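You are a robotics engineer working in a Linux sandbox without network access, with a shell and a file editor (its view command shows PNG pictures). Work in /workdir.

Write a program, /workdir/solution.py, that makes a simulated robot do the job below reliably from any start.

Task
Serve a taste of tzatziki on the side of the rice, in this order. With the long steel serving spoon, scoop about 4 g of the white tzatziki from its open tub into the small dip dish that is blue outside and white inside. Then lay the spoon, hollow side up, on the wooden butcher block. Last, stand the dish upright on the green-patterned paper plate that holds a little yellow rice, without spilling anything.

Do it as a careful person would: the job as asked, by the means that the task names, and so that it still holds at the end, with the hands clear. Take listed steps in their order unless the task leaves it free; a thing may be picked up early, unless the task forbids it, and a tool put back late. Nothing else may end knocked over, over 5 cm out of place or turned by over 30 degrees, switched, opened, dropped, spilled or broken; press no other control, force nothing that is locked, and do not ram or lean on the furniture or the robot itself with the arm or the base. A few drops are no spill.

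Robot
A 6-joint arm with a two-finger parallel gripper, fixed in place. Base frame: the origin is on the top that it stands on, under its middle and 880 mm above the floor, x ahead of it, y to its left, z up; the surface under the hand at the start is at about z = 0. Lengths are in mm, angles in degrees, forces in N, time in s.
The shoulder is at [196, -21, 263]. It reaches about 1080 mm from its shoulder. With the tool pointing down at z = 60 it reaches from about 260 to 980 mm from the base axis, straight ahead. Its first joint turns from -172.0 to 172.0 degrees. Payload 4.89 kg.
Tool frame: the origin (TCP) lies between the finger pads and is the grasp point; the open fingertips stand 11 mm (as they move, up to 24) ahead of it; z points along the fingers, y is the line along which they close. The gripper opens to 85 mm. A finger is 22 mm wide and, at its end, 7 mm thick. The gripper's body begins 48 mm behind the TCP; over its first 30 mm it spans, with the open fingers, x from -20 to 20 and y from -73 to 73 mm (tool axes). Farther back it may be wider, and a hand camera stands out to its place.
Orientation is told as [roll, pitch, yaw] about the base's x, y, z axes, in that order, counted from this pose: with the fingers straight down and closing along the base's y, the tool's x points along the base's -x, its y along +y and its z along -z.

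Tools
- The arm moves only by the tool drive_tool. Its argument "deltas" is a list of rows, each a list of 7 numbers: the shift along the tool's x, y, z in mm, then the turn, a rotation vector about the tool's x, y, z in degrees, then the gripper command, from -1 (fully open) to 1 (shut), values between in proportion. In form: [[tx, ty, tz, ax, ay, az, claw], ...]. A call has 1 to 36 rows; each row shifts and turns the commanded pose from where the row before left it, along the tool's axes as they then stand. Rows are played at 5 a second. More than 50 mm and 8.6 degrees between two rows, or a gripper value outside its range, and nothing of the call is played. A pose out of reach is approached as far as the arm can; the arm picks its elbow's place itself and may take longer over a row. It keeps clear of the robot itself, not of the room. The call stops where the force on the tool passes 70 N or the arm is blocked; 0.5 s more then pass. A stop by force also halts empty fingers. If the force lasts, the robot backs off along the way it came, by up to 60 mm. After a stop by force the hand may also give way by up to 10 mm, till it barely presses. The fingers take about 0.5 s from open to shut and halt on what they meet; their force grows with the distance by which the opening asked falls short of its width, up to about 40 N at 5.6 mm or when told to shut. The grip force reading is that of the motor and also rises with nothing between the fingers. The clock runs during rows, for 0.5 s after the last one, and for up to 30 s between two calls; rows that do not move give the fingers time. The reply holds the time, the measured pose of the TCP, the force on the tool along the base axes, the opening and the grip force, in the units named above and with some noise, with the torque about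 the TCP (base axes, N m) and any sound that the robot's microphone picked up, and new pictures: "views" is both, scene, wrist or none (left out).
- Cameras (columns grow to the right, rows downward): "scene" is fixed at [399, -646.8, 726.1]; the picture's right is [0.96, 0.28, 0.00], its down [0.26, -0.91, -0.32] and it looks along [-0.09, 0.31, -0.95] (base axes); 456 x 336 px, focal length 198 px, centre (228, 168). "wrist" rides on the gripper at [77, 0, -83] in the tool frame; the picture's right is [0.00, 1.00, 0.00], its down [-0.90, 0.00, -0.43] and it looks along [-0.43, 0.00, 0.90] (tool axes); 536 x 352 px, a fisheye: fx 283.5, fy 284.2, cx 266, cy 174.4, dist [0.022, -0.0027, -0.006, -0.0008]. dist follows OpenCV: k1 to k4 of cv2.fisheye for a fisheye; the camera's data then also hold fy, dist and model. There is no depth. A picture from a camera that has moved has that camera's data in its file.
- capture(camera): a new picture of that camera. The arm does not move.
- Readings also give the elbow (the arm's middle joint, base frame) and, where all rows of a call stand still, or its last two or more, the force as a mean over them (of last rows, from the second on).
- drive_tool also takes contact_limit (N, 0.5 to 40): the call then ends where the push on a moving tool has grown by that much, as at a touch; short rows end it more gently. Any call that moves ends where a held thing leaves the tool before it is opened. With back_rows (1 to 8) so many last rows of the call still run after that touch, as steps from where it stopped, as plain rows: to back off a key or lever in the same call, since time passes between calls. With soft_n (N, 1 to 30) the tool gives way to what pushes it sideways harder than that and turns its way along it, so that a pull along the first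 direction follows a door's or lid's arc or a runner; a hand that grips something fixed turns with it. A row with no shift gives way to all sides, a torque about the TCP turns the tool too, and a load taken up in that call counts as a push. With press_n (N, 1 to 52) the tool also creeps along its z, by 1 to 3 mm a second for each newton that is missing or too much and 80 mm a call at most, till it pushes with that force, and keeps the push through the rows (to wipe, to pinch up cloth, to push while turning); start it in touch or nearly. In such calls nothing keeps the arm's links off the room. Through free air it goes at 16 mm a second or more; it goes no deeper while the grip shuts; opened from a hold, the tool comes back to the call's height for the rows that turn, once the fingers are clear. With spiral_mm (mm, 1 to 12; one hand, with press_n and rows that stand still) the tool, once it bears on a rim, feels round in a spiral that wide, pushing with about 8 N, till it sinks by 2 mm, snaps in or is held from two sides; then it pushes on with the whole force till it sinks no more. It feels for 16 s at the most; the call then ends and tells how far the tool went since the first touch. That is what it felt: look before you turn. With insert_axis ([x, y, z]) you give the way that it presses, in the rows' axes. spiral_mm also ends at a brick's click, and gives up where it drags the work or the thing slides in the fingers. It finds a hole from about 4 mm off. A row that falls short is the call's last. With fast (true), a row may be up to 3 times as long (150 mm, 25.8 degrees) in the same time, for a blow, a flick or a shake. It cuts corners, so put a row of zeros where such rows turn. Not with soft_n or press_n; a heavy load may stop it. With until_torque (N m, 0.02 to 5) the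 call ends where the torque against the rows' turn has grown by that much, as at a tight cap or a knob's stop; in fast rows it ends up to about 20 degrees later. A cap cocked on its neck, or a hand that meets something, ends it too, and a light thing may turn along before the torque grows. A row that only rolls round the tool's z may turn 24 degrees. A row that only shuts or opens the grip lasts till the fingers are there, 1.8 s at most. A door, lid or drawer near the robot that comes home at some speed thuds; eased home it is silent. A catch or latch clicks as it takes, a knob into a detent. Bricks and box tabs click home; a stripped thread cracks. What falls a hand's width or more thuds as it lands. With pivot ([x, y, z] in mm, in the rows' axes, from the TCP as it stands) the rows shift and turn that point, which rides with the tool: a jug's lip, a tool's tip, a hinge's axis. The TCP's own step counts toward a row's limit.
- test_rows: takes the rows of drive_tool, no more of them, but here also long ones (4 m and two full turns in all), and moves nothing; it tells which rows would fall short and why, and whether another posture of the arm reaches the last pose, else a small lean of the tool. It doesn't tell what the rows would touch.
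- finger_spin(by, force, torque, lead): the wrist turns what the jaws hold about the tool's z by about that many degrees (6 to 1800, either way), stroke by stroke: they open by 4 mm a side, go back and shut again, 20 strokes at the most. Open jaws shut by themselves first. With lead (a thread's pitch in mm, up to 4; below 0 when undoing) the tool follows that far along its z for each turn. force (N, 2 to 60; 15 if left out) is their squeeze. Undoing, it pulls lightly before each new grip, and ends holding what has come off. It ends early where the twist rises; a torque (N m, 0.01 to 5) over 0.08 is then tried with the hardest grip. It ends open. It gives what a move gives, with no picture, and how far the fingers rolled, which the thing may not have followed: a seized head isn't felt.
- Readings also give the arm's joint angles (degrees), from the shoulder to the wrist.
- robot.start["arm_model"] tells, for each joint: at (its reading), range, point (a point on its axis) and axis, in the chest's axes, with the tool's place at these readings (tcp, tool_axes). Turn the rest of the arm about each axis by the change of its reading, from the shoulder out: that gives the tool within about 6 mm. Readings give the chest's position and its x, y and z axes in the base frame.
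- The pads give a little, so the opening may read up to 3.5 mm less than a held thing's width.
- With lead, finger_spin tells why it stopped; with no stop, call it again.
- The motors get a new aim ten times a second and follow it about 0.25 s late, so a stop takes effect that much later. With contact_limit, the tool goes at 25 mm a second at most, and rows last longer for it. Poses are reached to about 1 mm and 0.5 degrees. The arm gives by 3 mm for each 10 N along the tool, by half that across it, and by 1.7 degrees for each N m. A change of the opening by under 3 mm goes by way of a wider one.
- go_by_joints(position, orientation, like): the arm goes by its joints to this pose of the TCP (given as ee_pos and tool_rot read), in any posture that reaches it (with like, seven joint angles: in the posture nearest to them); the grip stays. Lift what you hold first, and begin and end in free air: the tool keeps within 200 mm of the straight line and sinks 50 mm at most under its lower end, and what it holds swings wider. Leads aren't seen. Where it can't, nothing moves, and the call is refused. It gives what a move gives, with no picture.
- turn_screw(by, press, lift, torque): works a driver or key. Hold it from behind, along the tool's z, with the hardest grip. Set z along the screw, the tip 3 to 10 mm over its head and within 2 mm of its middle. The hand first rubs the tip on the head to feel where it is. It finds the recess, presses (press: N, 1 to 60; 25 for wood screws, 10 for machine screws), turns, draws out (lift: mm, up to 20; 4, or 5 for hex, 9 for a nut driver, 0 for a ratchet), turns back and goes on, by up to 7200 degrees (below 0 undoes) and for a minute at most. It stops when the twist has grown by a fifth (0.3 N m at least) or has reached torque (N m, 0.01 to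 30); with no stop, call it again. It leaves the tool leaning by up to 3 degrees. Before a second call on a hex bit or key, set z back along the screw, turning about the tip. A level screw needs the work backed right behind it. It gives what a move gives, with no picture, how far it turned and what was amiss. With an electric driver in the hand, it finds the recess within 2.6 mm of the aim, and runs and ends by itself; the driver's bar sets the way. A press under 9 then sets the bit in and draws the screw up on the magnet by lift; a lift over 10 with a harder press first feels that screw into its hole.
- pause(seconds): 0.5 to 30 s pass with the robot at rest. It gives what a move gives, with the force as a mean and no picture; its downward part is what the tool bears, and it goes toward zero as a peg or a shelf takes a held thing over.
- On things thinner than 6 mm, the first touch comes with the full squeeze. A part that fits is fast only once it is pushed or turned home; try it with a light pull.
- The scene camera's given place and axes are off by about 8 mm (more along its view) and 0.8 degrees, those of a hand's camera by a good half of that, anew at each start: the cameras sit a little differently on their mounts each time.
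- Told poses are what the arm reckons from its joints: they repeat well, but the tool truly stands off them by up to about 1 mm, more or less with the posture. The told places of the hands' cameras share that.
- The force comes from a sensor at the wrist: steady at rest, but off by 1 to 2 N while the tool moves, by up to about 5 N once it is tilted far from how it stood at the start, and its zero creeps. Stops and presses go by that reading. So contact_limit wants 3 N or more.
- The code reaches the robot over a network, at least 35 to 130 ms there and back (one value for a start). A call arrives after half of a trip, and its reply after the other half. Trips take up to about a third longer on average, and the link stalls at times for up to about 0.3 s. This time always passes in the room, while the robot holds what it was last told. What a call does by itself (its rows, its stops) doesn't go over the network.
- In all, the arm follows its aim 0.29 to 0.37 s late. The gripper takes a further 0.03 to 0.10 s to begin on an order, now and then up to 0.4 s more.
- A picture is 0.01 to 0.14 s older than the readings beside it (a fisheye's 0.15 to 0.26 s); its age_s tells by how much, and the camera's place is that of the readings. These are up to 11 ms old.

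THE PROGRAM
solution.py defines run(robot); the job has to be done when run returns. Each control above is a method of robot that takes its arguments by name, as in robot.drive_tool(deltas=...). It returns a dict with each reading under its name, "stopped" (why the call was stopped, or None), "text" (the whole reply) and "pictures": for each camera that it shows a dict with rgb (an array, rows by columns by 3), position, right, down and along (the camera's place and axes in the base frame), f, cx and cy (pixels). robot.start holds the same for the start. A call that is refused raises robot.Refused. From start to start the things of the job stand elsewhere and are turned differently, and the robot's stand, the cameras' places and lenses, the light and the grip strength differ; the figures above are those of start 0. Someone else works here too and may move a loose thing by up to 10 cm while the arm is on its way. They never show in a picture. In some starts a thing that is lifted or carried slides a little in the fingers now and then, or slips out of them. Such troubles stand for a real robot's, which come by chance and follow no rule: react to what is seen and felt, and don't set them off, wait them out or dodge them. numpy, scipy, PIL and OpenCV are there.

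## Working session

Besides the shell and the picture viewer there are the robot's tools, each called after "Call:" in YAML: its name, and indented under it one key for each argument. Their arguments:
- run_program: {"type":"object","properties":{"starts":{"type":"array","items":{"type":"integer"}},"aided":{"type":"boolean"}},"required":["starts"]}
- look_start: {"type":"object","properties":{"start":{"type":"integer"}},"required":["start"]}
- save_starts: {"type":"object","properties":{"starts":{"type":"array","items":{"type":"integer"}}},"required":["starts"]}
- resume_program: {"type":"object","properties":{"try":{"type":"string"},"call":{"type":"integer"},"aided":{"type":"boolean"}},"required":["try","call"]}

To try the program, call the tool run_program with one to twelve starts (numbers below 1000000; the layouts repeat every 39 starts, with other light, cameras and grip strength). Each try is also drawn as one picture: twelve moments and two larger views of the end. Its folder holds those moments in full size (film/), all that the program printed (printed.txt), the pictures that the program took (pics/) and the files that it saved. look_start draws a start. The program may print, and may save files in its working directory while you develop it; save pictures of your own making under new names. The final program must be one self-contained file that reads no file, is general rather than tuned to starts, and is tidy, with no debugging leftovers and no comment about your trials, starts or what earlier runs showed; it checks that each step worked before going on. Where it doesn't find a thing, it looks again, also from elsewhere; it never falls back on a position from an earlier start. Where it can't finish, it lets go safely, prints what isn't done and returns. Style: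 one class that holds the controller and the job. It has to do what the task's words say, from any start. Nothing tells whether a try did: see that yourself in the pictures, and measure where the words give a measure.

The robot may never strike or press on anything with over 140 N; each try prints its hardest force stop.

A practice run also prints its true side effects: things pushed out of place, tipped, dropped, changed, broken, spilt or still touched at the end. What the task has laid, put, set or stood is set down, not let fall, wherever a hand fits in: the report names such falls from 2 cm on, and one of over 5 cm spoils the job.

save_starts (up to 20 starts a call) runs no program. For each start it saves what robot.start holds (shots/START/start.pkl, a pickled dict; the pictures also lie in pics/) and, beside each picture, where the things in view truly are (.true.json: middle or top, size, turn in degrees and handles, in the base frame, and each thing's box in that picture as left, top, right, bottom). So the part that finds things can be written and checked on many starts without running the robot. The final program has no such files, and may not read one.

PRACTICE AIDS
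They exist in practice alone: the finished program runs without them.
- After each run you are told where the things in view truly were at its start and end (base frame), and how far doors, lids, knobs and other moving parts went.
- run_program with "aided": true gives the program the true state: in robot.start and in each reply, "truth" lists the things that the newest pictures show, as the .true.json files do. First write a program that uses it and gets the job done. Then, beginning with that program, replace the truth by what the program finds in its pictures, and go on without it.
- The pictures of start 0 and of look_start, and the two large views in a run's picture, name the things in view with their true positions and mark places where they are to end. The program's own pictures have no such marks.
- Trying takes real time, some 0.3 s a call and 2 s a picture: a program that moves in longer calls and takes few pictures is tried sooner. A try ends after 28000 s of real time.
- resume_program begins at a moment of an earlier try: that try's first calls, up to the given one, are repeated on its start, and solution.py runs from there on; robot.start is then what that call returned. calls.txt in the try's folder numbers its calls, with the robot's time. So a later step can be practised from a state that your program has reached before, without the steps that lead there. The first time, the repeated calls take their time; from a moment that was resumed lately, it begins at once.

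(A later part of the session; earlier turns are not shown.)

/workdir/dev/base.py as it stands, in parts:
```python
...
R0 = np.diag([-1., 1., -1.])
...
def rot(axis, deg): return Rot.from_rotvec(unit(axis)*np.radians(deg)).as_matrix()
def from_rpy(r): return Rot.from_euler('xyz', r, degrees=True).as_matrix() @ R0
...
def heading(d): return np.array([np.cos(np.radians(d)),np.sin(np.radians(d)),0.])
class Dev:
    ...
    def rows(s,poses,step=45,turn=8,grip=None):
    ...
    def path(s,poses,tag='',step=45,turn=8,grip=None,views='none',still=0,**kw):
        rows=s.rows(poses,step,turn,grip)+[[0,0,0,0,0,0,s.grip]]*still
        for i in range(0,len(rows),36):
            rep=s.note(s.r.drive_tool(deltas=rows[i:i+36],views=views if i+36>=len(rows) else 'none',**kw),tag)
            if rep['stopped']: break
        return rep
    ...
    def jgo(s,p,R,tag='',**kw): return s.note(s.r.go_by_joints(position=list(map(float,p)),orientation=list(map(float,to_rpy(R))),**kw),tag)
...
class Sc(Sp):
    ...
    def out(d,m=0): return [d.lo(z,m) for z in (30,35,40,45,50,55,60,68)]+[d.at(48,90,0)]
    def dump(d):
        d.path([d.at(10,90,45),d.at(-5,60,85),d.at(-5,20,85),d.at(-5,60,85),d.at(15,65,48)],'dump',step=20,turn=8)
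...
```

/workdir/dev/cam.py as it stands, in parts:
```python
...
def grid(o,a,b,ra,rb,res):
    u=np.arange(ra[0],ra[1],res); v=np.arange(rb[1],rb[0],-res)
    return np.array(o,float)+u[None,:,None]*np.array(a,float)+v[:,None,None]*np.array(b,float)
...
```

View /workdir/w/m.png

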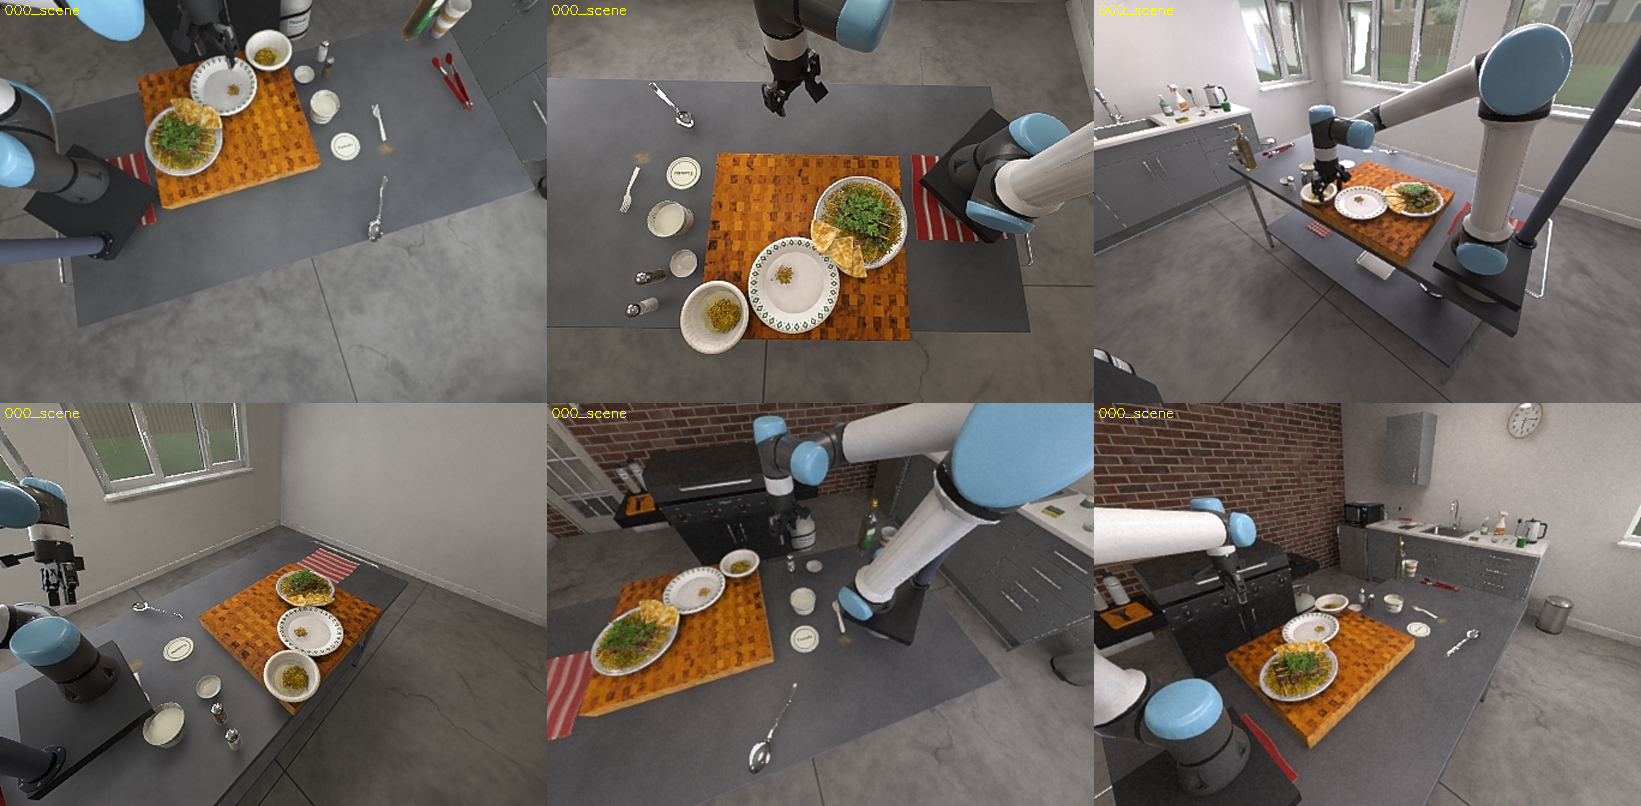

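```bash
cd /workdir; python - <<'E'
import pickle
for r in ('021','022'):
    L=pickle.load(open(f'runs/{r}_start2/log.pkl','rb'))
    for tag,rep in L:
        if 'reach' in rep.get('text',''):
            t=rep['text']; i=t.find('reach'); print(tag,rep['ee_pos'],rep['tool_rot'],rep['joint angles'],t[max(0,i-30):i+230].replace('\n',' | '))
    break
E
cat > solution.py <<'E'
import numpy as np
def run(robot):
    r=robot.test_rows(deltas=[[0,0,-50,0,0,0,0]]); print({k:v for k,v in r.items()})
    r=robot.test_rows(deltas=[[0,0,-50,0,0,0,0],[300,200,0,0,0,0,0],[100,200,0,0,0,0,0],[-900,0,0,0,0,0,0]]); print({k:v for k,v in r.items()})
    r=robot.test_rows(deltas=[[0,0,0,0,0,170,0],[0,0,0,0,0,170,0]]); print({k:v for k,v in r.items()})
    import time; t=time.time()
    for i in range(10): robot.test_rows(deltas=[[0,0,-50,0,0,0,0],[100,100,0,0,0,30,0]])
    print(time.time()-t, robot.pause(seconds=.5)['t'])
E
```

```text
#over [349.2, -34.6, 160.8] [-0.1, 40.1, -135.2] [-74.6, -29.1, 0.0, 158.7, 107.0, 55.9, 53.5] : [12.0, 201.1, 634.1] | out of reach, approached as far as the arm can: row 11 (row 11: the arm would meet the robot's body; short by 10.0 mm and 0.0 degrees) | joints allow a turn about the tool's z of: [120.0, -50.0] | chest position: [-0.1, -0.0, 262.9] | chest ax
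#pour [349.1, -34.7, 160.6] [-0.1, 40.1, -135.2] [-74.6, -29.1, 0.0, 158.8, 107.1, 55.9, 53.6] : [12.0, 201.1, 634.1] | out of reach, approached as far as the arm can: row 1 (row 1: the arm would meet the robot's body; short by 10.0 mm and 3.0 degrees) | joints allow a turn about the tool's z of: [120.0, -50.0] | chest position: [-0.1, -0.0, 262.9] | chest axes
#up [349.1, -34.7, 160.6] [-0.1, 40.1, -135.2] [-74.6, -29.1, 0.0, 158.7, 107.1, 55.9, 53.6] : [12.0, 201.1, 634.1] | out of reach, approached as far as the arm can: row 1 (row 1: the arm would meet the robot's body; short by 22.0 mm and 6.0 degrees) | joints allow a turn about the tool's z of: [120.0, -50.0] | chest position: [-0.1, -0.0, 262.9] | chest axes
 [349.2, -34.7, 160.6] [-0.1, 40.1, -135.2] [-74.6, -29.1, 0.0, 158.8, 107.1, 55.9, 53.6] : [12.0, 201.1, 634.1] | out of reach, approached as far as the arm can: row 1 (row 1: the arm would meet the robot's body; short by 27.0 mm and 0.0 degrees) | joints allow a turn about the tool's z of: [120.0, -50.0] | chest position: [-0.1, -0.0, 262.9] | chest axes
#over [453.6, 92.1, 105.9] [0.0, 40.2, -135.2] [-31.8, 19.5, 0.0, 159.1, 189.5, 51.1, 107.2]  [184.2, -68.8, 664.1] | out of reach, approached as far as the arm can: row 20 (row 20: the arm would meet the robot's body; short by 22.0 mm and 0.0 degrees) | joints allow a turn about the tool's z of: [60.0, -280.0] | chest position: [-0.1, -0.0, 262.9] | chest ax
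#over [340.7, -39.9, 160.0] [0.3, 40.1, -134.9] [-77.6, -30.7, 0.0, 158.9, 104.0, 57.0, 50.1] : [20.0, 213.1, 628.9] | out of reach, approached as far as the arm can: row 11 (row 11: the arm would meet the robot's body; short by 21.0 mm and 0.0 degrees) | joints allow a turn about the tool's z of: [120.0, -40.0] | chest position: [-0.1, -0.0, 262.9] | chest ax
#pour [341.6, -38.8, 160.0] [-0.1, 39.6, -135.1] [-76.7, -30.5, 0.0, 158.8, 104.9, 57.2, 51.4] : [16.9, 211.1, 628.9] | out of reach, approached as far as the arm can: row 1 (row 1: the arm would meet the robot's body; short by 9.0 mm and 2.0 degrees) | joints allow a turn about the tool's z of: [120.0, -40.0] | chest position: [-0.1, -0.0, 262.9] | chest axes:
#up [341.6, -38.8, 160.0] [-0.1, 39.6, -135.2] [-76.7, -30.5, 0.0, 158.8, 104.8, 57.2, 51.4] : [16.9, 211.1, 628.9] | out of reach, approached as far as the arm can: row 1 (row 1: the arm would meet the robot's body; short by 24.0 mm and 4.0 degrees) | joints allow a turn about the tool's z of: [120.0, -40.0] | chest position: [-0.1, -0.0, 262.9] | chest axes
 [341.6, -38.8, 160.0] [-0.1, 39.6, -135.2] [-76.7, -30.5, 0.0, 158.8, 104.8, 57.2, 51.4] : [16.9, 211.1, 628.9] | out of reach, approached as far as the arm can: row 1 (row 1: the arm would meet the robot's body; short by 27.0 mm and 0.0 degrees) | joints allow a turn about the tool's z of: [120.0, -40.0] | chest position: [-0.1, -0.0, 262.9] | chest axes
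#over [388.9, -4.0, 161.3] [0.1, 40.3, -135.0] [-60.8, -21.2, 0.0, 159.2, 125.1, 51.4, 69.8] : [-8.9, 138.0, 659.0] | out of reach, approached as far as the arm can: row 13 (row 13: the arm would meet the robot's body; short by 21.0 mm and 0.0 degrees) | joints allow a turn about the tool's z of: [100.0, -240.0] | chest position: [-0.1, -0.0, 262.9] | chest a
```

Call:
run_program:
  starts: [2]

```text
start 2: the program ran to its end; ended at 2 s after 14 calls; force stops 0; side effects: none; picture: runs/023_start2/film.png
truly, at the start (base frame, mm): serving spoon middle [582.0, 220.0, 11.0], turned 82.0 degrees; tzatziki tub middle [393.0, -134.0, 34.0], turned 83.0 degrees; dip dish middle [224.0, -381.0, 15.0], turned 30.0 degrees; butcher block middle [801.0, -222.0, 30.0], turned 180.0 degrees; paper plate middle [770.0, -345.0, 73.0], turned 180.0 degrees; pepper shaker middle [335.0, -340.0, 44.0], turned -150.0 degrees; paper bowl middle [564.0, -429.0, 81.0], turned -180.0 degrees; salt shaker middle [325.0, -425.0, 44.0], turned 180.0 degrees; tzatziki tub lid middle [365.0, 0.0, 5.0], turned 180.0 degrees
truly, at the end (base frame, mm): serving spoon middle [582.0, 220.0, 11.0], turned 82.0 degrees; tzatziki tub middle [393.0, -134.0, 34.0], turned 83.0 degrees; dip dish middle [224.0, -381.0, 15.0], turned 30.0 degrees; butcher block middle [801.0, -222.0, 30.0], turned 180.0 degrees; paper plate middle [770.0, -345.0, 73.0], turned 180.0 degrees; pepper shaker middle [335.0, -340.0, 44.0], turned -150.0 degrees; paper bowl middle [564.0, -429.0, 81.0], turned -180.0 degrees; salt shaker middle [325.0, -425.0, 44.0], turned 180.0 degrees; tzatziki tub lid middle [365.0, 0.0, 5.0], turned 180.0 degrees
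{'stopped': None, 'text': 'every row is in reach', 'every row is in reach': '', 'pictures': {}}
{'stopped': None, 'text': "would fall short: row 3, 4 (row 3: the arm can't take that pose from this posture; short by 224.0 mm and 0.0 degrees; another posture of the arm reaches the last pose)", 'would fall short': "row 3, 4 (row 3: the arm can't take that pose from this posture; short by 224.0 mm and 0.0 degrees; another posture of the arm reaches the last pose)", 'pictures': {}}
{'stopped': None, 'text': 'would fall short: row 2 (row 2: joint 6 at its end (1 is at the shoulder); short by 2.0 mm and 105.0 degrees; another posture of the arm reaches the last pose)', 'would fall short': 'row 2 (row 2: joint 6 at its end (1 is at the shoulder); short by 2.0 mm and 105.0 degrees; another posture of the arm reaches the last pose)', 'pictures': {}}
1.733741044998169 1.6
```

```bash
cd /workdir; cat > dev/kin.py <<'E'
import numpy as np
from scipy.spatial.transform import Rotation
X,Y,Z=np.eye(3)
SH=np.array([60.,0,263]); UP,FORE,SIDE,DROP,HAND=425.,392.2,133.6,100.,242.
def ik(p,R):
    z=R[...,2]; w=p-HAND*z-SH
    d=np.hypot(w[...,0],w[...,1])
    with np.errstate(invalid='ignore'):
        q1=np.arctan2(w[...,1],w[...,0])-np.arcsin(SIDE/d)
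        f=np.stack([np.cos(q1),np.sin(q1),0*q1],-1); l=np.cross(Z,f)
        q5=np.arccos((z*l).sum(-1)); phi=np.arctan2(-(z*f).sum(-1),-z[...,2])
        r=(w*f).sum(-1)-DROP*np.cos(phi); h=w[...,2]+DROP*np.sin(phi)
        q3=np.arccos((r*r+h*h-UP**2-FORE**2)/(2*UP*FORE))
    q2=np.arctan2(r,h)-np.arctan2(FORE*np.sin(q3),UP+FORE*np.cos(q3))
    x0=np.sin(phi)[...,None]*Z-np.cos(phi)[...,None]*f
    q6=np.arctan2((R[...,0]*np.cross(z,x0)).sum(-1),(R[...,0]*x0).sum(-1))
    return np.degrees(np.stack([q1,q2,q3,q2+q3-phi,q5,q6],-1))
def fk(q):
    q1,q2,q3,q4,q5,q6=np.radians(q); f=np.array([np.cos(q1),np.sin(q1),0]); l=np.cross(Z,f); a=q2+q3; phi=a-q4
    n=np.cos(phi)*f-np.sin(phi)*Z; m=-np.cos(phi)*Z-np.sin(phi)*f; z=m*np.sin(q5)+l*np.cos(q5)
    x=np.cos(q6)*-n+np.sin(q6)*np.cross(z,-n)
    return SH+UP*(np.cos(q2)*Z+np.sin(q2)*f)+FORE*(np.cos(a)*Z+np.sin(a)*f)+SIDE*l+DROP*n+HAND*z,np.column_stack([x,np.cross(z,x),z])
E
cat > dev/e4.py <<'E'
import re
def run(robot):
    d=Dev(robot); rng=np.random.default_rng(0); out=[]
    q0=np.array([0,0,90,90,90,0.]); d.jgo(*fk(q0),like=[0,0,0,90,90,90,0]); print(d.last['joint angles'],ik(d.p,d.R))
    while len(out)<1100:
        th=rng.uniform(-120,120); r=rng.uniform(200,650); z=rng.choice([25,100,160,300])
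        R=rot(heading(rng.uniform(0,360)),rng.uniform(0,55))@rot(Z,rng.uniform(0,360))@R0
        p=SH*[1,1,0]+r*heading(th)+z*Z; q=ik(p,R)
        if np.isnan(q).any() or q[2]>158 or abs(q[5])>170 or abs(q[0])>165: continue
        poses=[fk(q0+(q-q0)*t) for t in np.linspace(.125,1,8)]
        try: t=robot.test_rows(deltas=d.rows(poses,4000,360))['text']
        except robot.Refused as e: continue
        out.append((q,p,t))
    pickle.dump(out,open('sc.pkl','wb'))
E
cat dev/base.py dev/kin.py dev/e4.py > solution.py
python - <<'E'
import sys,pickle; sys.path.insert(0,'dev')
from base import *; from kin import *
for tag,rep in pickle.load(open('runs/021_start2/log.pkl','rb'))[::6]:
    print(np.round(ik(np.array(rep['ee_pos']),from_rpy(rep['tool_rot'])),1),rep['joint angles'])
E
```

```text
[-57.1 -13.9 141.2 128.5  94.9  77.9] [-57.2, -13.9, 0.0, 141.2, 128.5, 95.0, 77.8]
[-74.5 -29.2 158.8 107.1  55.9  53.7] [-74.6, -29.1, 0.0, 158.7, 107.1, 55.9, 53.6]
[-31.8  19.5 159.1 189.7  51.1 107.4] [-31.8, 19.5, 0.0, 159.1, 189.5, 51.1, 107.2]
[-88.4  10.6 144.6 125.   62.2  39.1] [-88.4, 10.7, 0.0, 144.5, 124.9, 62.3, 39.0]
[-61.2 -11.7 144.  131.7  86.8  73.7] [-61.3, -11.6, 0.0, 144.0, 131.8, 86.9, 73.6]
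[ -9.8  20.8 141.7 181.   66.1 128.9] [-9.9, 20.8, 0.0, 141.8, 181.0, 66.0, 128.9]
```

Call:
run_program:
  starts: [2]

```text
start 2: the program ran to its end; ended at 59 s after 1101 calls; force stops 0; side effects: none; picture: runs/024_start2/film.png
truly, at the start (base frame, mm): serving spoon middle [582.0, 220.0, 11.0], turned 82.0 degrees; tzatziki tub middle [393.0, -134.0, 34.0], turned 83.0 degrees; dip dish middle [224.0, -381.0, 15.0], turned 30.0 degrees; butcher block middle [801.0, -222.0, 30.0], turned 180.0 degrees; paper plate middle [770.0, -345.0, 73.0], turned 180.0 degrees; pepper shaker middle [335.0, -340.0, 44.0], turned -150.0 degrees; paper bowl middle [564.0, -429.0, 81.0], turned -180.0 degrees; salt shaker middle [325.0, -425.0, 44.0], turned 180.0 degrees; tzatziki tub lid middle [365.0, 0.0, 5.0], turned 180.0 degrees
truly, at the end (base frame, mm): serving spoon middle [582.0, 220.0, 11.0], turned 82.0 degrees; tzatziki tub middle [393.0, -134.0, 34.0], turned 83.0 degrees; dip dish middle [224.0, -381.0, 15.0], turned 30.0 degrees; butcher block middle [801.0, -222.0, 30.0], turned 180.0 degrees; paper plate middle [770.0, -345.0, 73.0], turned 180.0 degrees
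start t 0.0 [406.1, -326.2, 307.6] [-0.1, 0.0, 0.0] F [0.0, 0.0, 0.0] T [0.0, 0.0, 0.0] w 85.2 0.0 
 t 3.0 [552.2, 133.2, 446.2] [0.0, -0.1, 0.0] F [0.3, -0.1, -0.2] T [0.03, 0.03, 0.0] w 85.2 0.0 
[-0.1, 0.0, 0.0, 90.0, 90.0, 90.0, 0.0] [-4.66081375e-02 -7.15499944e-02  9.00678350e+01  9.00962849e+01
  8.99999187e+01 -4.66080665e-02]
```

```bash
cd /workdir; python - <<'E'
import pickle,re,numpy as np
o=pickle.load(open('runs/024_start2/sc.pkl','rb')); q0=np.array([0,0,90,90,90,0.])
np.set_printoptions(suppress=True,linewidth=200)
bad=[(q,p,t) for q,p,t in o if 'short' in t]; print(len(o),len(bad))
bad.sort(key=lambda b:b[0][2])
for q,p,t in bad[:45]:
    m=re.search(r'\(row (\d+): ([^;]*);',t); k=int(m.group(1)); print(np.round(q0+(q-q0)*k/8).astype(int),k,np.round(p).astype(int),m.group(2)[-22:])
Q=np.array([q for q,p,t in o]); B=np.array(['short' in t for q,p,t in o])
for a in range(100,160,5): s=(Q[:,2]>=a)&(Q[:,2]<a+5); print(a,s.sum(),B[s].sum())
E
```

```text
1100 179
[-119   36   61   69   83  125] 8 [ -97 -615  300]  meet the robot's body
[-115   32   71   82  117    8] 8 [-184 -577  300]  meet the robot's body
[-115   28   75   62   65   97] 7 [-100 -554  300]  meet the robot's body
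[-123   21   87  112   96    2] 8 [-195 -597  300]  meet the robot's body
[-125   34   88   94  110   26] 8 [-211 -482  160]  meet the robot's body
[-119   20   90   69   66   81] 8 [  47 -501  300]  meet the robot's body
[-114   34   91  108   70  -60] 7 [-146 -600  100]  meet the robot's body
[-115   15   94   74   62  -78] 7 [ -35 -498  300]  meet the robot's body
[-119   10   97   72   93   87] 7 [-127 -349  300]  meet the robot's body
[-124   42   99  137   93  158] 8 [-179 -578   25]  meet the robot's body
[-124   15  101  130  105 -104] 8 [-222 -550  300]  meet the robot's body
[-124   12  102  121  105  -85] 8 [-203 -517  300]  meet the robot's body
[-119   22  101  118   83  -76] 7 [-227 -511  160]  meet the robot's body
[-110   21  102  119   92 -133] 7 [-165 -530  160]  meet the robot's body
[-121   24  107  131   90  -99] 8 [-126 -560  160]  meet the robot's body
[-114   18  106  115   88  -84] 7 [-163 -482  160]  meet the robot's body
[-118   37  110  135   79  -59] 8 [ -26 -545   25]  meet the robot's body
[-116    7  111  135   95 -114] 8 [ -83 -558  300]  meet the robot's body
[-119    1  109  112   88   25] 7 [-183 -438  300]  meet the robot's body
[-129   18  109  110   64  -36] 7 [-190 -461  160]  meet the robot's body
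[-126   19  110   83   82 -145] 7 [ -87 -322  160]  meet the robot's body
[-127   -1  113  111   83  -27] 8 [ -81 -457  300]  meet the robot's body
[-125   20  111  123   60  -45] 7 [-178 -522  160]  meet the robot's body
[-109   21  111  111   82    5] 7 [ -45 -451  100]  meet the robot's body
[-117   25  115  133   78  -27] 8 [  -3 -532  100]  meet the robot's body
[-121   26  116  143   91 -110] 8 [-102 -528  100]  meet the robot's body
[-112   24  117  124  108  -34] 8 [ -56 -442  100]  meet the robot's body
[-115   19  117   95   61 -118] 8 [ 142 -421  160]  meet the robot's body
[-112   -6  117  112   91 -117] 8 [  22 -443  300]  meet the robot's body
[-118   26  119   93   85 -103] 8 [  65 -327  100]  meet the robot's body
[-114   -5  119   74  119  -39] 8 [ -34 -247  300]  meet the robot's body
[-127   -6  116   68   92   62] 7 [ -31 -216  300]  meet the robot's body
[-111   -5  120   79   56  110] 8 [ 207 -360  300]  meet the robot's body
[-124   28  116  124   78   16] 7 [-141 -407   25]  meet the robot's body
[-113   -7  120   72  116  114] 8 [ -11 -235  300]  meet the robot's body
[-113   19  116  102   78  -27] 7 [  -5 -377  100]  meet the robot's body
[-124   28  121  162  108  -18] 8 [-205 -491  100]  meet the robot's body
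[-130   -2  121  118   53 -147] 8 [   1 -506  300]  meet the robot's body
[-112   28  118  133   73  129] 7 [ -41 -477   25]  meet the robot's body
[-118  -13  122   75  105 -153] 8 [  16 -234  300]  meet the robot's body
[-116   15  123  126  120  -17] 8 [-119 -393  160]  meet the robot's body
[-119  -17  124   89   85   67] 8 [  66 -317  300]  meet the robot's body
[-122   17  119  129   85  116] 7 [-171 -410  100]  meet the robot's body
[ 44 -19 124  83  94 -13] 8 [154 251 300]  meet the robot's body
[-110  -14  120  102   97    0] 7 [ -54 -329  300]  meet the robot's body
100 61 4
105 67 3
110 89 7
115 86 11
120 96 13
125 95 22
130 91 19
135 103 24
140 77 12
145 76 18
150 67 21
155 37 15
```

```bash
cd /workdir; cat > /tmp/a.py <<'E'
import pickle,re,numpy as np,sys
sys.path.insert(0,'dev'); from kin import *
import cv2
o=pickle.load(open('runs/024_start2/sc.pkl','rb')); q0=np.array([0,0,90,90,90,0.])
good=[];bad=[]
for q,p,t in o:
    k=9
    if 'short' in t: k=int(re.search(r'\(row (\d+):',t).group(1)); bad.append(q0+(q-q0)*k/8)
    good+=[q0+(q-q0)*j/8 for j in range(max(1,k-3),k)]
good=np.array(good);bad=np.array(bad)
im=np.full((420,1000,3),255,np.uint8)
for Q,c in((good,(0,160,0)),(bad,(0,0,255))):
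    for q in Q:
        if q[2]<152: cv2.circle(im,(int(500+q[0]*3),int(220-q[1]*3)),2,c,-1)
for a in range(-150,151,50): cv2.putText(im,str(a),(490+a*3,410),0,.4,0); cv2.putText(im,str(a),(0,220-a*3),0,.4,0)
cv2.imwrite('w/m.png',im)
for q in bad:
    if q[0]>-100 and not(q[0]>0 and q[1]<-8) and q[2]<156: print(np.round(q).astype(int),np.round(fk(q)[0]).astype(int))
E
python /tmp/a.py
```

```text
[-55 -46 138  55  71 113] [249  98 300]
[ 60  75 146 266  92 122] [148 403 -23]
[-43  74 148 262  71  93] [ 475 -101  -24]
[  86   57  154  246  104 -136] [ 11 374  25]
[-95   2 146 116  88 143] [ 187 -196  100]
[-100   52  142  231   67   64] [ 209 -482   25]
[-61  44 154 199 134  80] [ 162 -257   25]
[-13 -34 138  54  68  86] [147 208 300]
[ -22 -118  123   27   71   70] [-11 260 278]
[ -2  69 149 257  88 -38] [445 129 -20]
[ 30  82 148 274  98  54] [318 264 -34]
[ -33  -61  141   75   71 -101] [255 125 300]
[-72  18 155 160 139  -6] [  87 -243  100]
[-87 -22 149  88  67 -30] [291 -79 186]
[-76  19 152 157 105  52] [ 187 -211   25]
[ 22  66 151 262  86 -77] [368 286  25]
[-100   47  144  189  145  -64] [ -58 -314   25]
[-87  27 147 160 123  31] [  78 -286   30]
```

View /workdir/w/m.png

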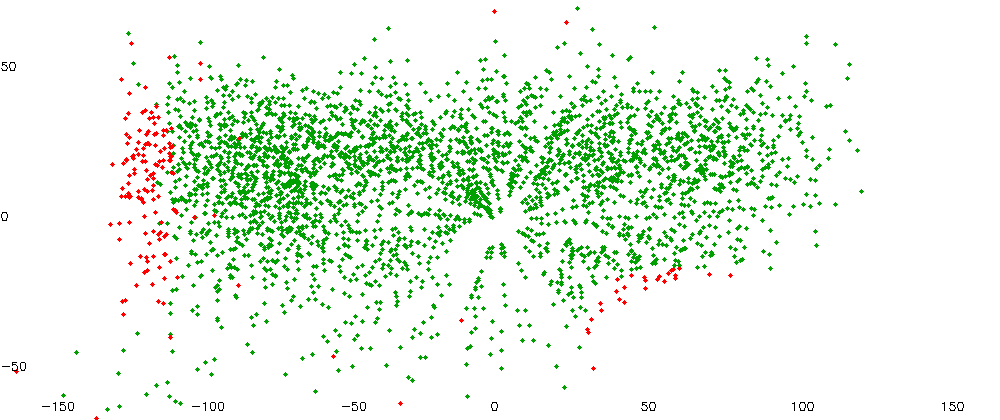

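```bash
cd /workdir
mkdir -p src; cat > src/00_head.py <<'E'
"""Serve a taste of tzatziki: spoon it into the dip dish, lay the spoon on the block, stand the dish by the rice.

Lengths are in mm and angles in degrees. A pose is a 4 x 4 matrix in the base frame, and most
helpers take whole arrays of poses, so that many ways of doing a step are weighed at once.
"""
import cv2
import numpy as np
from scipy import ndimage, optimize
from scipy.spatial.transform import Rotation, Slerp

X, Y, Z = np.eye(3)

# The arm, and the joint ranges in which it keeps clear of itself and of its stand.
SHOULDER = np.array([60.0, 0.0, 263.0])
UPPER_ARM, FOREARM, WRIST_SIDE, WRIST_DROP, HAND_LENGTH = 425.0, 392.2, 133.6, 100.0, 242.0
JOINT_LOW = np.array([-104, -30, 8, -60, 22, -173])
JOINT_HIGH = np.array([135, 105, 151, 265, 158, 173])
DOWN = np.diag([-1.0, 1.0, -1.0, 1.0])
CAMERA = np.array([77.0, 0.0, -83.0])
FINGER_REACH, FINGER_HALF_WIDTH = 24.0, 11.0
OPEN, AJAR, SHUT = -1.0, 0.15, 1.0

# Balls (x, y, z, radius) that cover the hand, in the tool frame.
HAND = np.array([[0, -24, -22, 15], [0, 24, -22, 15], [0, -32, -55, 22], [0, 32, -55, 22], [0, 0, -105, 44],
                 [0, 0, -160, 46], [0, 0, -242, 62], [82, -18, -98, 26], [82, 18, -98, 26], [55, 0, -130, 25]], float)

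# The spoon lies along x, hollow side up, with the origin on the table under its middle.
SPOON_TIP = np.array([134.0, 0.0, 17.5])
BOWL_MIDDLE = np.array([93.5, 0.0, 17.5])
BOWL_HALF_LENGTH, BOWL_HALF_WIDTH = 40.5, 28.5
HANDLE_X = np.array([-134, -128, -120, -80, -60, -38, 0, 30, 52])
HANDLE_Z = np.array([1.5, 1.5, 1.5, 5, 7.5, 10, 17, 21, 19])
HANDLE_HALF_WIDTH = np.array([3, 7, 8.5, 7.3, 6.5, 5.7, 4.5, 4.2, 5])
SPOON = np.array([[-128, 0, 2, 8], [-95, 0, 4, 8], [-60, 0, 8, 8], [25, 0, 21, 6], [75, 0, 16, 16], [112, 0, 16, 16]], float)

# Radius and height of the rims of the round things, and the height of the block.
RIMS = {"tub": (55.0, 67.0), "dish": (42.0, 30.0), "plate": (128.0, 86.0)}
BLOCK_TOP = 60.0

# The map of the surroundings: its lowest corner, the size of a cell and the number of cells.
MAP_CORNER, MAP_CELL, MAP_SHAPE = np.array([-250.0, -1200.0, 5.0]), 10.0, (155, 240, 32)


def shift(offset):
    """Pose that moves by an offset."""
    offset = np.asarray(offset, float)
    pose = np.tile(np.eye(4), offset.shape[:-1] + (1, 1))
    pose[..., :3, 3] = offset
    return pose


def turn(axis, degrees):
    """Pose that turns about a unit axis through the origin."""
    vector = np.radians(degrees)[..., None] * np.asarray(axis, float)
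    pose = np.tile(np.eye(4), vector.shape[:-1] + (1, 1))
    pose[..., :3, :3] = Rotation.from_rotvec(vector.reshape(-1, 3)).as_matrix().reshape(vector.shape[:-1] + (3, 3))
    return pose


def heading(degrees):
    """Level unit vector."""
    angle = np.radians(degrees)
    return np.stack([np.cos(angle), np.sin(angle), 0 * angle], -1)


def bearing(vector):
    """Direction of a vector as seen from above."""
    return np.degrees(np.arctan2(vector[..., 1], vector[..., 0]))


def wrap(degrees):
    return (degrees + 180) % 360 - 180


def length(vector):
    return np.linalg.norm(vector, axis=-1)


def place(poses, points):
    """Every point carried by every pose."""
    return points @ np.swapaxes(poses[..., :3, :3], -1, -2) + poses[..., None, :3, 3]


def combinations(*choices):
    """All combinations of the choices, as one flat array for each."""
    return [grid.ravel().astype(float) for grid in np.meshgrid(*choices, indexing="ij")]


def joints(poses):
    """Joint angles for tool poses, with the elbow up; NaN where they are out of reach."""
    x, z = poses[..., :3, 0], poses[..., :3, 2]
    wrist = poses[..., :3, 3] - HAND_LENGTH * z - SHOULDER
    with np.errstate(invalid="ignore", divide="ignore"):
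        base = np.radians(bearing(wrist)) - np.arcsin(WRIST_SIDE / length(wrist[..., :2]))
        ahead = heading(np.degrees(base))
        sway = np.arccos((z * np.cross(Z, ahead)).sum(-1))
        lean = np.arctan2(-(z * ahead).sum(-1), -z[..., 2])
        out = (wrist * ahead).sum(-1) - WRIST_DROP * np.cos(lean)
        up = wrist[..., 2] + WRIST_DROP * np.sin(lean)
        elbow = np.arccos((out ** 2 + up ** 2 - UPPER_ARM ** 2 - FOREARM ** 2) / (2 * UPPER_ARM * FOREARM))
    shoulder = np.arctan2(out, up) - np.arctan2(FOREARM * np.sin(elbow), UPPER_ARM + FOREARM * np.cos(elbow))
    zero = np.sin(lean)[..., None] * Z - np.cos(lean)[..., None] * ahead
    roll = np.arctan2((x * np.cross(z, zero)).sum(-1), (x * zero).sum(-1))
    return np.degrees(np.stack([base, shoulder, elbow, shoulder + elbow - lean, sway, roll], -1))


def slack(poses):
    """Degrees left to the nearest joint limit along each run of poses; below zero it can't be followed."""
    q = joints(poses)
    left = np.minimum(q - JOINT_LOW, JOINT_HIGH - q).min(-1)
    left = np.minimum(left, np.maximum(q[..., 1] + 13, 15 - q[..., 0]))
    left = np.nan_to_num(left, nan=-90.0).min(-1)
    return np.where((np.abs(np.diff(q[..., 5], axis=-1)) > 180).any(-1), -90.0, left)


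def project(shot, points):
    """Pixel (column, row) of points in a picture of the fisheye camera."""
    local = (points - shot["pose"][:3, 3]) @ shot["pose"][:3, :3]
    off_axis = np.maximum(np.hypot(local[..., 0], local[..., 1]), 1e-6)
    angle = np.minimum(np.arctan2(off_axis, local[..., 2]), 1.35)
    radius = angle * np.polyval([*shot["dist"][::-1], 1.0], angle ** 2) / off_axis
    return local[..., :2] * radius[..., None] * shot["focal"] + shot["centre"]


def unproject(shot, pixels, height):
    """Points at the given height that show at these pixels."""
    flat = (np.asarray(pixels, float) - shot["centre"]) / shot["focal"]
    radius = np.maximum(length(flat), 1e-9)
    angle = radius
    for _ in range(6):
        angle = radius / np.polyval([*shot["dist"][::-1], 1.0], angle ** 2)
    rays = np.concatenate([flat * (np.sin(angle) / radius)[..., None], np.cos(angle)[..., None]], -1)
    rays, eye = rays @ shot["pose"][:3, :3].T, shot["pose"][:3, 3]
    return eye + rays * ((height - eye[2]) / rays[..., 2])[..., None]


def sample(image, pixels):
    """Values of an image at a two-dimensional array of pixels; zero outside it."""
    return cv2.remap(image, pixels.astype(np.float32), None, cv2.INTER_LINEAR)


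def plane(middle, half, cell, height):
    """Square grid of points about a middle; its first index runs along x and its second along y."""
    steps = np.arange(-round(half / cell), round(half / cell) + 1) * cell
    x, y = np.meshgrid(middle[0] + steps, middle[1] + steps, indexing="ij")
    return np.stack([x, y, np.full_like(x, height)], -1)


class TzatzikiServer:
    """Drives the arm, finds the things with the wrist camera and does the job."""

    def __init__(self, robot):
        self.robot = robot
        self.reading = robot.start
        self.claw = OPEN
        self.held = None
        self.grasp = np.eye(4)
        self.camera_fix = np.eye(4)
        self.shots = []
        self.room = np.full(MAP_SHAPE, 200.0)
        self.where = {}

E
cat > src/10_move.py <<'E'
    # ---------------------------------------------------------------- moving

    @property
    def pose(self):
        pose = shift(self.reading["ee_pos"])
        pose[:3, :3] = Rotation.from_euler("xyz", self.reading["tool_rot"], degrees=True).as_matrix()
        return pose @ DOWN

    def rows(self, poses, speed, spin):
        """Rows that lead through the poses at an even pace, in mm and degrees a second."""
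        poses = np.concatenate([self.pose[None], np.reshape(poses, (-1, 4, 4))])
        turns = Rotation.from_matrix(poses[:, :3, :3])
        seconds = np.maximum(length(np.diff(poses[:, :3, 3], axis=0)) / speed,
                             np.degrees((turns[:-1].inv() * turns[1:]).magnitude()) / spin)
        times = np.concatenate([[0], np.cumsum(seconds + 1e-6)])
        ticks = np.linspace(0, times[-1], int(np.ceil(times[-1] * 5)) + 1)
        points = np.stack([np.interp(ticks, times, poses[:, axis, 3]) for axis in range(3)], -1)
        turns = Slerp(times, turns)(ticks)
        moves = turns[:-1].inv().apply(np.diff(points, axis=0))
        twists = (turns[:-1].inv() * turns[1:]).as_rotvec(degrees=True)
        return np.column_stack([moves, twists, np.full(len(moves), self.claw)]).tolist()

    def follow(self, poses, speed=200, spin=40, touch=None):
        """Move through the poses. With touch (N), stop at such a push and tell whether it came."""
        rows = self.rows(poses, speed, spin) + [[0.0] * 6 + [self.claw]]
        options = {"contact_limit": touch} if touch else {}
        for part in np.array_split(rows, -(-len(rows) // 36)):
            self.reading = self.robot.drive_tool(deltas=part.tolist(), views="none", **options)
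            self.check_hold()
            if "out of reach" in self.reading["text"]:
                raise RuntimeError("the arm fell short of a pose")
            if self.reading["stopped"]:
                if touch:
                    return True
                raise RuntimeError("the arm was stopped: " + self.reading["stopped"])
        return False

    def wait(self, seconds):
        self.reading = self.robot.pause(seconds=seconds)
        self.check_hold()

    def set_claw(self, claw):
        self.claw = claw
        self.reading = self.robot.drive_tool(deltas=[[0.0] * 6 + [claw]] * 3, views="none")

    def check_hold(self):
        if self.held and self.reading["width"] < 0.6:
            name, self.held = self.held, None
            raise RuntimeError(f"the {name} slipped out of the fingers")

    def allowed(self, poses):
        """Whether the robot itself agrees that it can follow the poses from where it stands."""
        rows = self.rows(poses, 1000, 150)
        try:
            return "short" not in self.robot.test_rows(deltas=rows)["text"]
        except self.robot.Refused:
            return True

    def clearance(self, poses, balls):
        """Least gap between the mapped things and balls that ride on each run of poses."""
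        cells = np.moveaxis((place(poses, balls[:, :3]) - MAP_CORNER) / MAP_CELL, -1, 0)
        above = np.maximum(cells[2] - MAP_SHAPE[2] + 1, 0) * MAP_CELL
        gaps = ndimage.map_coordinates(self.room, cells, order=1, mode="nearest") + above - balls[:, 3]
        return gaps.min((-1, -2))

    def body(self):
        """Balls that cover the hand and what it holds, in the tool frame."""
        if not self.held:
            return np.vstack([HAND, [[0, -40, 5, 14], [0, 40, 5, 14]]])
        balls = SPOON.copy() if self.held == "spoon" else np.array([[0.0, 0.0, 30.0, 42.0]])
        balls[:, :3] = place(np.linalg.inv(self.grasp), balls[:, :3])
        return np.vstack([HAND, balls])

    @staticmethod
    def routes(start, goal):
        """Ways round the base from one pose to another that keep the tool's tilt, and the detour of each."""
        share = np.linspace(0, 1, 25)
        bump = np.minimum(1, 5 * np.minimum(share, 1 - share))
        lift, pull = combinations([0, 30, 60, 100, 160, 240], [0, 50, 120, 250, -80, -180])
        first, last = joints(start), joints(goal)
        expected = np.nan_to_num((last[0] - last[5]) - (first[0] - first[5]))
        change = Rotation.from_matrix(goal[:3, :3] @ start[:3, :3].T).as_quat()
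        yaw = expected + wrap(np.degrees(2 * np.arctan2(change[2], change[3])) - expected)
        ends = Rotation.from_matrix([start[:3, :3], (turn(Z, -yaw) @ goal)[:3, :3]])
        attitude = np.tile(np.eye(4), (len(share), 1, 1))
        attitude[:, :3, :3] = Slerp([0, 1], ends)(share).as_matrix()
        a, b = start[:3, 3] - SHOULDER, goal[:3, 3] - SHOULDER
        angle = bearing(a) + share * (bearing(b) - bearing(a))
        radius = length(a[:2]) + share * (length(b[:2]) - length(a[:2])) - pull[:, None] * np.sin(np.pi * share)
        height = a[2] + share * (b[2] - a[2]) + lift[:, None] * bump
        points = SHOULDER + radius[..., None] * heading(angle) + height[..., None] * Z
        return shift(points) @ turn(Z, yaw * share) @ attitude, lift + 0.7 * np.abs(pull)

    def travel(self, goal, speed=200, spin=40):
        """Go through free air to a pose, round or over whatever stands in the way."""
        routes, detour = self.routes(self.pose, goal)
        left = slack(routes[:, 1:])
        cost = detour + 12 * np.maximum(0, 35 - self.clearance(routes[:, 2:-2], self.body())) + 10 * np.maximum(0, 4 - left)
        cost[left < min(-1, slack(routes[0, :1]))] = np.inf
        for best in np.argsort(cost)[:8]:
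            if np.isfinite(cost[best]) and self.allowed(routes[best, 1:]):
                return self.follow(routes[best, 1:], speed, spin)
        if self.held:
            raise RuntimeError("there is no way to carry the " + self.held)
        self.go_by_joints(goal)

    def go_by_joints(self, goal):
        orientation = Rotation.from_matrix((goal @ DOWN)[:3, :3]).as_euler("xyz", degrees=True)
        self.reading = self.robot.go_by_joints(position=goal[:3, 3].tolist(), orientation=orientation.tolist(),
                                               like=np.insert(joints(goal), 2, 0.0).tolist())

    def rise(self, height):
        """Lift the hand, drawing it toward the base where the arm would not reach otherwise."""
        inward = -heading(bearing(self.pose[:3, 3] - SHOULDER))
        goals = shift(height * Z + np.array([0, 10, 25, 50, 90, -20, -50])[:, None] * inward) @ self.pose
        self.follow(goals[np.argmax(np.minimum(slack(goals[:, None]), 0))], 80)

    # ---------------------------------------------------------------- taking pictures

    def shoot(self):
        """Take a wrist picture with the arm at rest."""
        picture = self.robot.capture(camera="wrist")["pictures"]["wrist"]
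        told = shift(picture["position"])
        axes = np.column_stack([picture["right"], picture["down"], picture["along"]])
        told[:3, :3] = Rotation.from_matrix(axes).as_matrix()
        return {"rgb": np.asarray(picture["rgb"], np.float32), "told": told, "pose": told @ self.camera_fix,
                "focal": np.array([picture["f"], picture["fy"]]), "centre": np.array([picture["cx"], picture["cy"]]),
                "dist": np.array(picture["dist"]), "width": self.reading["width"]}

    def look_from_above(self, angle, radius):
        """A wide picture from high over the table."""
        goal = shift(SHOULDER * [1, 1, 0] + radius * heading(angle) + 410 * Z) @ turn(Z, angle) @ DOWN
        if slack(goal[None]) > 0:
            self.travel(goal, 240)
            self.shots.append(self.shoot())

    def look_at(self, target, distance, earlier=(), yaw=None):
        """A close picture of a point, from as steeply above as is handy and from another side than the earlier ones."""
        yaws, leans, sides = combinations(np.arange(0, 360, 15), [0, 15, 30, 45], np.arange(0, 360, 45))
        attitudes = turn(heading(sides), leans) @ turn(Z, yaws) @ DOWN
        sight = np.array([-np.sin(np.radians(15)), 0, np.cos(np.radians(15))])
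        poses = shift(target) @ attitudes @ shift(-distance * sight - CAMERA)
        eyes = place(poses, CAMERA[None])[:, 0]
        cost = np.degrees(np.arccos((eyes[:, 2] - target[2]) / distance)) + 0.3 * leans
        cost += 0.1 * np.nan_to_num(np.abs(joints(poses) - joints(self.pose))).max(-1)
        cost += 3 * np.maximum(0, 40 - self.clearance(poses[:, None], self.body()))
        cost += 3 * np.maximum(0, 6 - slack(poses[:, None]))
        if yaw is not None:
            cost += np.abs(wrap(yaws - yaw))
        for shot in earlier:
            cost += 120 * np.maximum(0, 0.55 - length(eyes - shot["pose"][:3, 3]) / distance)
        self.travel(poses[np.argmin(cost)])
        return self.shoot()

E
cat > dev/collect.py <<'E'

def run(robot):
    import pickle
    s=TzatzikiServer(robot); T={}; out={'start':{k:v for k,v in robot.start.items() if k!='arm_model'}}
    cap=robot.capture
    def capture(camera):
        r=cap(camera=camera)
        for t in r.get('truth') or []: T[t['name']]=t
        return r
    robot.capture=capture
    for t in robot.start['truth']: T[t['name']]=t
    print(np.round(joints(s.pose)),robot.start['joint angles'])
    side=1 if bearing(s.pose[:3,3]-SHOULDER)<0 else -1
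    for a in (-60,0,60): s.look_from_above(a*side,430)
    b=bearing(np.array(T['butcher block']['centre'])-SHOULDER)
    for a in (35,0,-35): s.look_from_above(b+a*side,760)
    out['survey']=s.shots
    blk=T['butcher block']; c=np.array(blk['centre'])+30*Z+place(turn(Z,blk['yaw']),np.array([[120,-130,0.]]))[0]
    b=bearing(c-SHOULDER); cal=[]
    for y in (-100,-35,35,100): cal.append(s.look_at(c,270,cal[-2:],yaw=b+y))
    out['cal']=cal
    for n,k,d in (('serving spoon','spoon',290),('tzatziki tub','tub',260),('dip dish','dish',260),('paper plate','plate',320)):
        sh=[]
        for i in range(2): sh.append(s.look_at(np.array(T[n]['centre']),d,sh))
        out[k]=sh; out[k+'_true']=dict(T[n])
    out['truth']=T
    for k in ('survey','cal','spoon','tub','dish','plate'):
        for x in out[k]: x['rgb']=x['rgb'].astype(np.uint8)
    pickle.dump(out,open('data.pkl','wb'))
E
cat src/00_head.py src/10_move.py dev/collect.py > solution.py
```

```text
(no output)
```

Call:
run_program:
  starts: [1,37]
  aided: true

```text
start 1: the program ran to its end; ended at 57 s after 54 calls; force stops 0; side effects: none; picture: runs/025_start1/film.png
truly, at the start (base frame, mm): serving spoon middle [345.0, 277.0, 11.0], turned 120.0 degrees; tzatziki tub middle [157.0, -259.0, 34.0], turned -71.0 degrees; dip dish middle [311.0, -236.0, 15.0], turned -40.0 degrees; butcher block middle [751.0, -222.0, 30.0], turned 180.0 degrees; paper plate middle [720.0, -345.0, 73.0], turned 180.0 degrees; plastic fork middle [140.0, -60.0, 6.0], turned -96.0 degrees; tzatziki tub lid middle [315.0, 0.0, 5.0], turned 180.0 degrees
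truly, at the end (base frame, mm): serving spoon middle [345.0, 277.0, 11.0], turned 120.0 degrees; tzatziki tub middle [157.0, -259.0, 34.0], turned -71.0 degrees; dip dish middle [311.0, -236.0, 15.0], turned -40.0 degrees; butcher block middle [751.0, -222.0, 30.0], turned 180.0 degrees; paper plate middle [720.0, -345.0, 73.0], turned 180.0 degrees; paper bowl middle [514.0, -429.0, 81.0], turned -180.0 degrees; pita wedge middle [800.0, -210.0, 91.0]; pita wedge middle [852.0, -252.0, 91.0]; pita wedge middle [885.0, -287.0, 89.0]; kefta kebab middle [893.0, -185.0, 106.0], turned 160.0 degrees; kefta kebab middle [900.0, -149.0, 105.0], turned 160.0 degrees; serving platter middle [913.0, -166.0, 73.0], turned -180.0 degrees; kefta kebab middle [955.0, -150.0, 93.0], turned 70.0 degrees; kefta kebab middle [916.0, -119.0, 105.0], turned 161.0 degrees; kefta kebab middle [984.0, -177.0, 93.0], turned 70.0 degrees
[ 13. -41. 129.  56. 113.  -1.] [13.2, -41.2, 0.0, 129.5, 56.1, 113.1, -0.8]

start 37: the program ran to its end; ended at 54 s after 54 calls; force stops 0; side effects: none; picture: runs/025_start37/film.png
truly, at the start (base frame, mm): serving spoon middle [913.0, -656.0, 11.0], turned -155.0 degrees; tzatziki tub middle [1088.0, -110.0, 34.0], turned 177.0 degrees; dip dish middle [1105.0, 47.0, 15.0], turned -96.0 degrees; butcher block middle [549.0, -128.0, 30.0], turned 0.0 degrees; paper plate middle [580.0, -5.0, 73.0], turned 0.0 degrees; paper bowl middle [786.0, 79.0, 81.0], turned 0.0 degrees; pita wedge middle [415.0, -63.0, 89.0]; pita wedge middle [448.0, -98.0, 91.0]; pita wedge middle [500.0, -140.0, 91.0]; kefta kebab middle [407.0, -165.0, 106.0], turned -20.0 degrees
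truly, at the end (base frame, mm): serving spoon middle [913.0, -656.0, 11.0], turned -155.0 degrees; tzatziki tub middle [1088.0, -110.0, 34.0], turned 177.0 degrees; dip dish middle [1105.0, 47.0, 15.0], turned -96.0 degrees; butcher block middle [549.0, -128.0, 30.0], turned 0.0 degrees; paper plate middle [580.0, -5.0, 73.0], turned 0.0 degrees; pita wedge middle [500.0, -140.0, 91.0]; pita wedge middle [448.0, -98.0, 91.0]; pita wedge middle [415.0, -63.0, 89.0]; kefta kebab middle [407.0, -165.0, 106.0], turned -20.0 degrees; kefta kebab middle [400.0, -201.0, 105.0], turned -20.0 degrees; serving platter middle [387.0, -184.0, 73.0], turned 0.0 degrees; kefta kebab middle [384.0, -231.0, 105.0], turned -19.0 degrees; kefta kebab middle [345.0, -200.0, 93.0], turned -110.0 degrees; paper bowl middle [786.0, 79.0, 81.0], turned 0.0 degrees; kefta kebab middle [316.0, -173.0, 93.0], turned -110.0 degrees
[  9.   9. 108. 117.  90.   9.] [8.7, 9.1, 0.0, 107.9, 117.0, 90.0, 8.7]
```

```bash
cd /workdir; cat > dev/show.py <<'E'
import sys,pickle,numpy as np,cv2
def tile(ims,cols,name='w/m.png'):
    h=max(i.shape[0] for i in ims); w=max(i.shape[1] for i in ims); rows=-(-len(ims)//cols)
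    M=np.zeros((rows*h,cols*w,3),np.uint8)
    for k,i in enumerate(ims):
        i=np.clip(i,0,255).astype(np.uint8)
        if i.ndim==2: i=np.dstack([i]*3)
        M[k//cols*h:k//cols*h+i.shape[0],k%cols*w:k%cols*w+i.shape[1]]=i
    cv2.imwrite(name,M[...,::-1])
if __name__=='__main__':
    d=pickle.load(open(sys.argv[1],'rb'))
    tile([cv2.resize(s['rgb'],None,fx=.75,fy=.75,interpolation=cv2.INTER_AREA) for k in('survey','cal','spoon','tub','dish','plate') for s in (d[k][:2] if k=='cal' else d[k])],4)
E
python dev/show.py runs/025_start37/data.pkl
```

```text
(no output)
```

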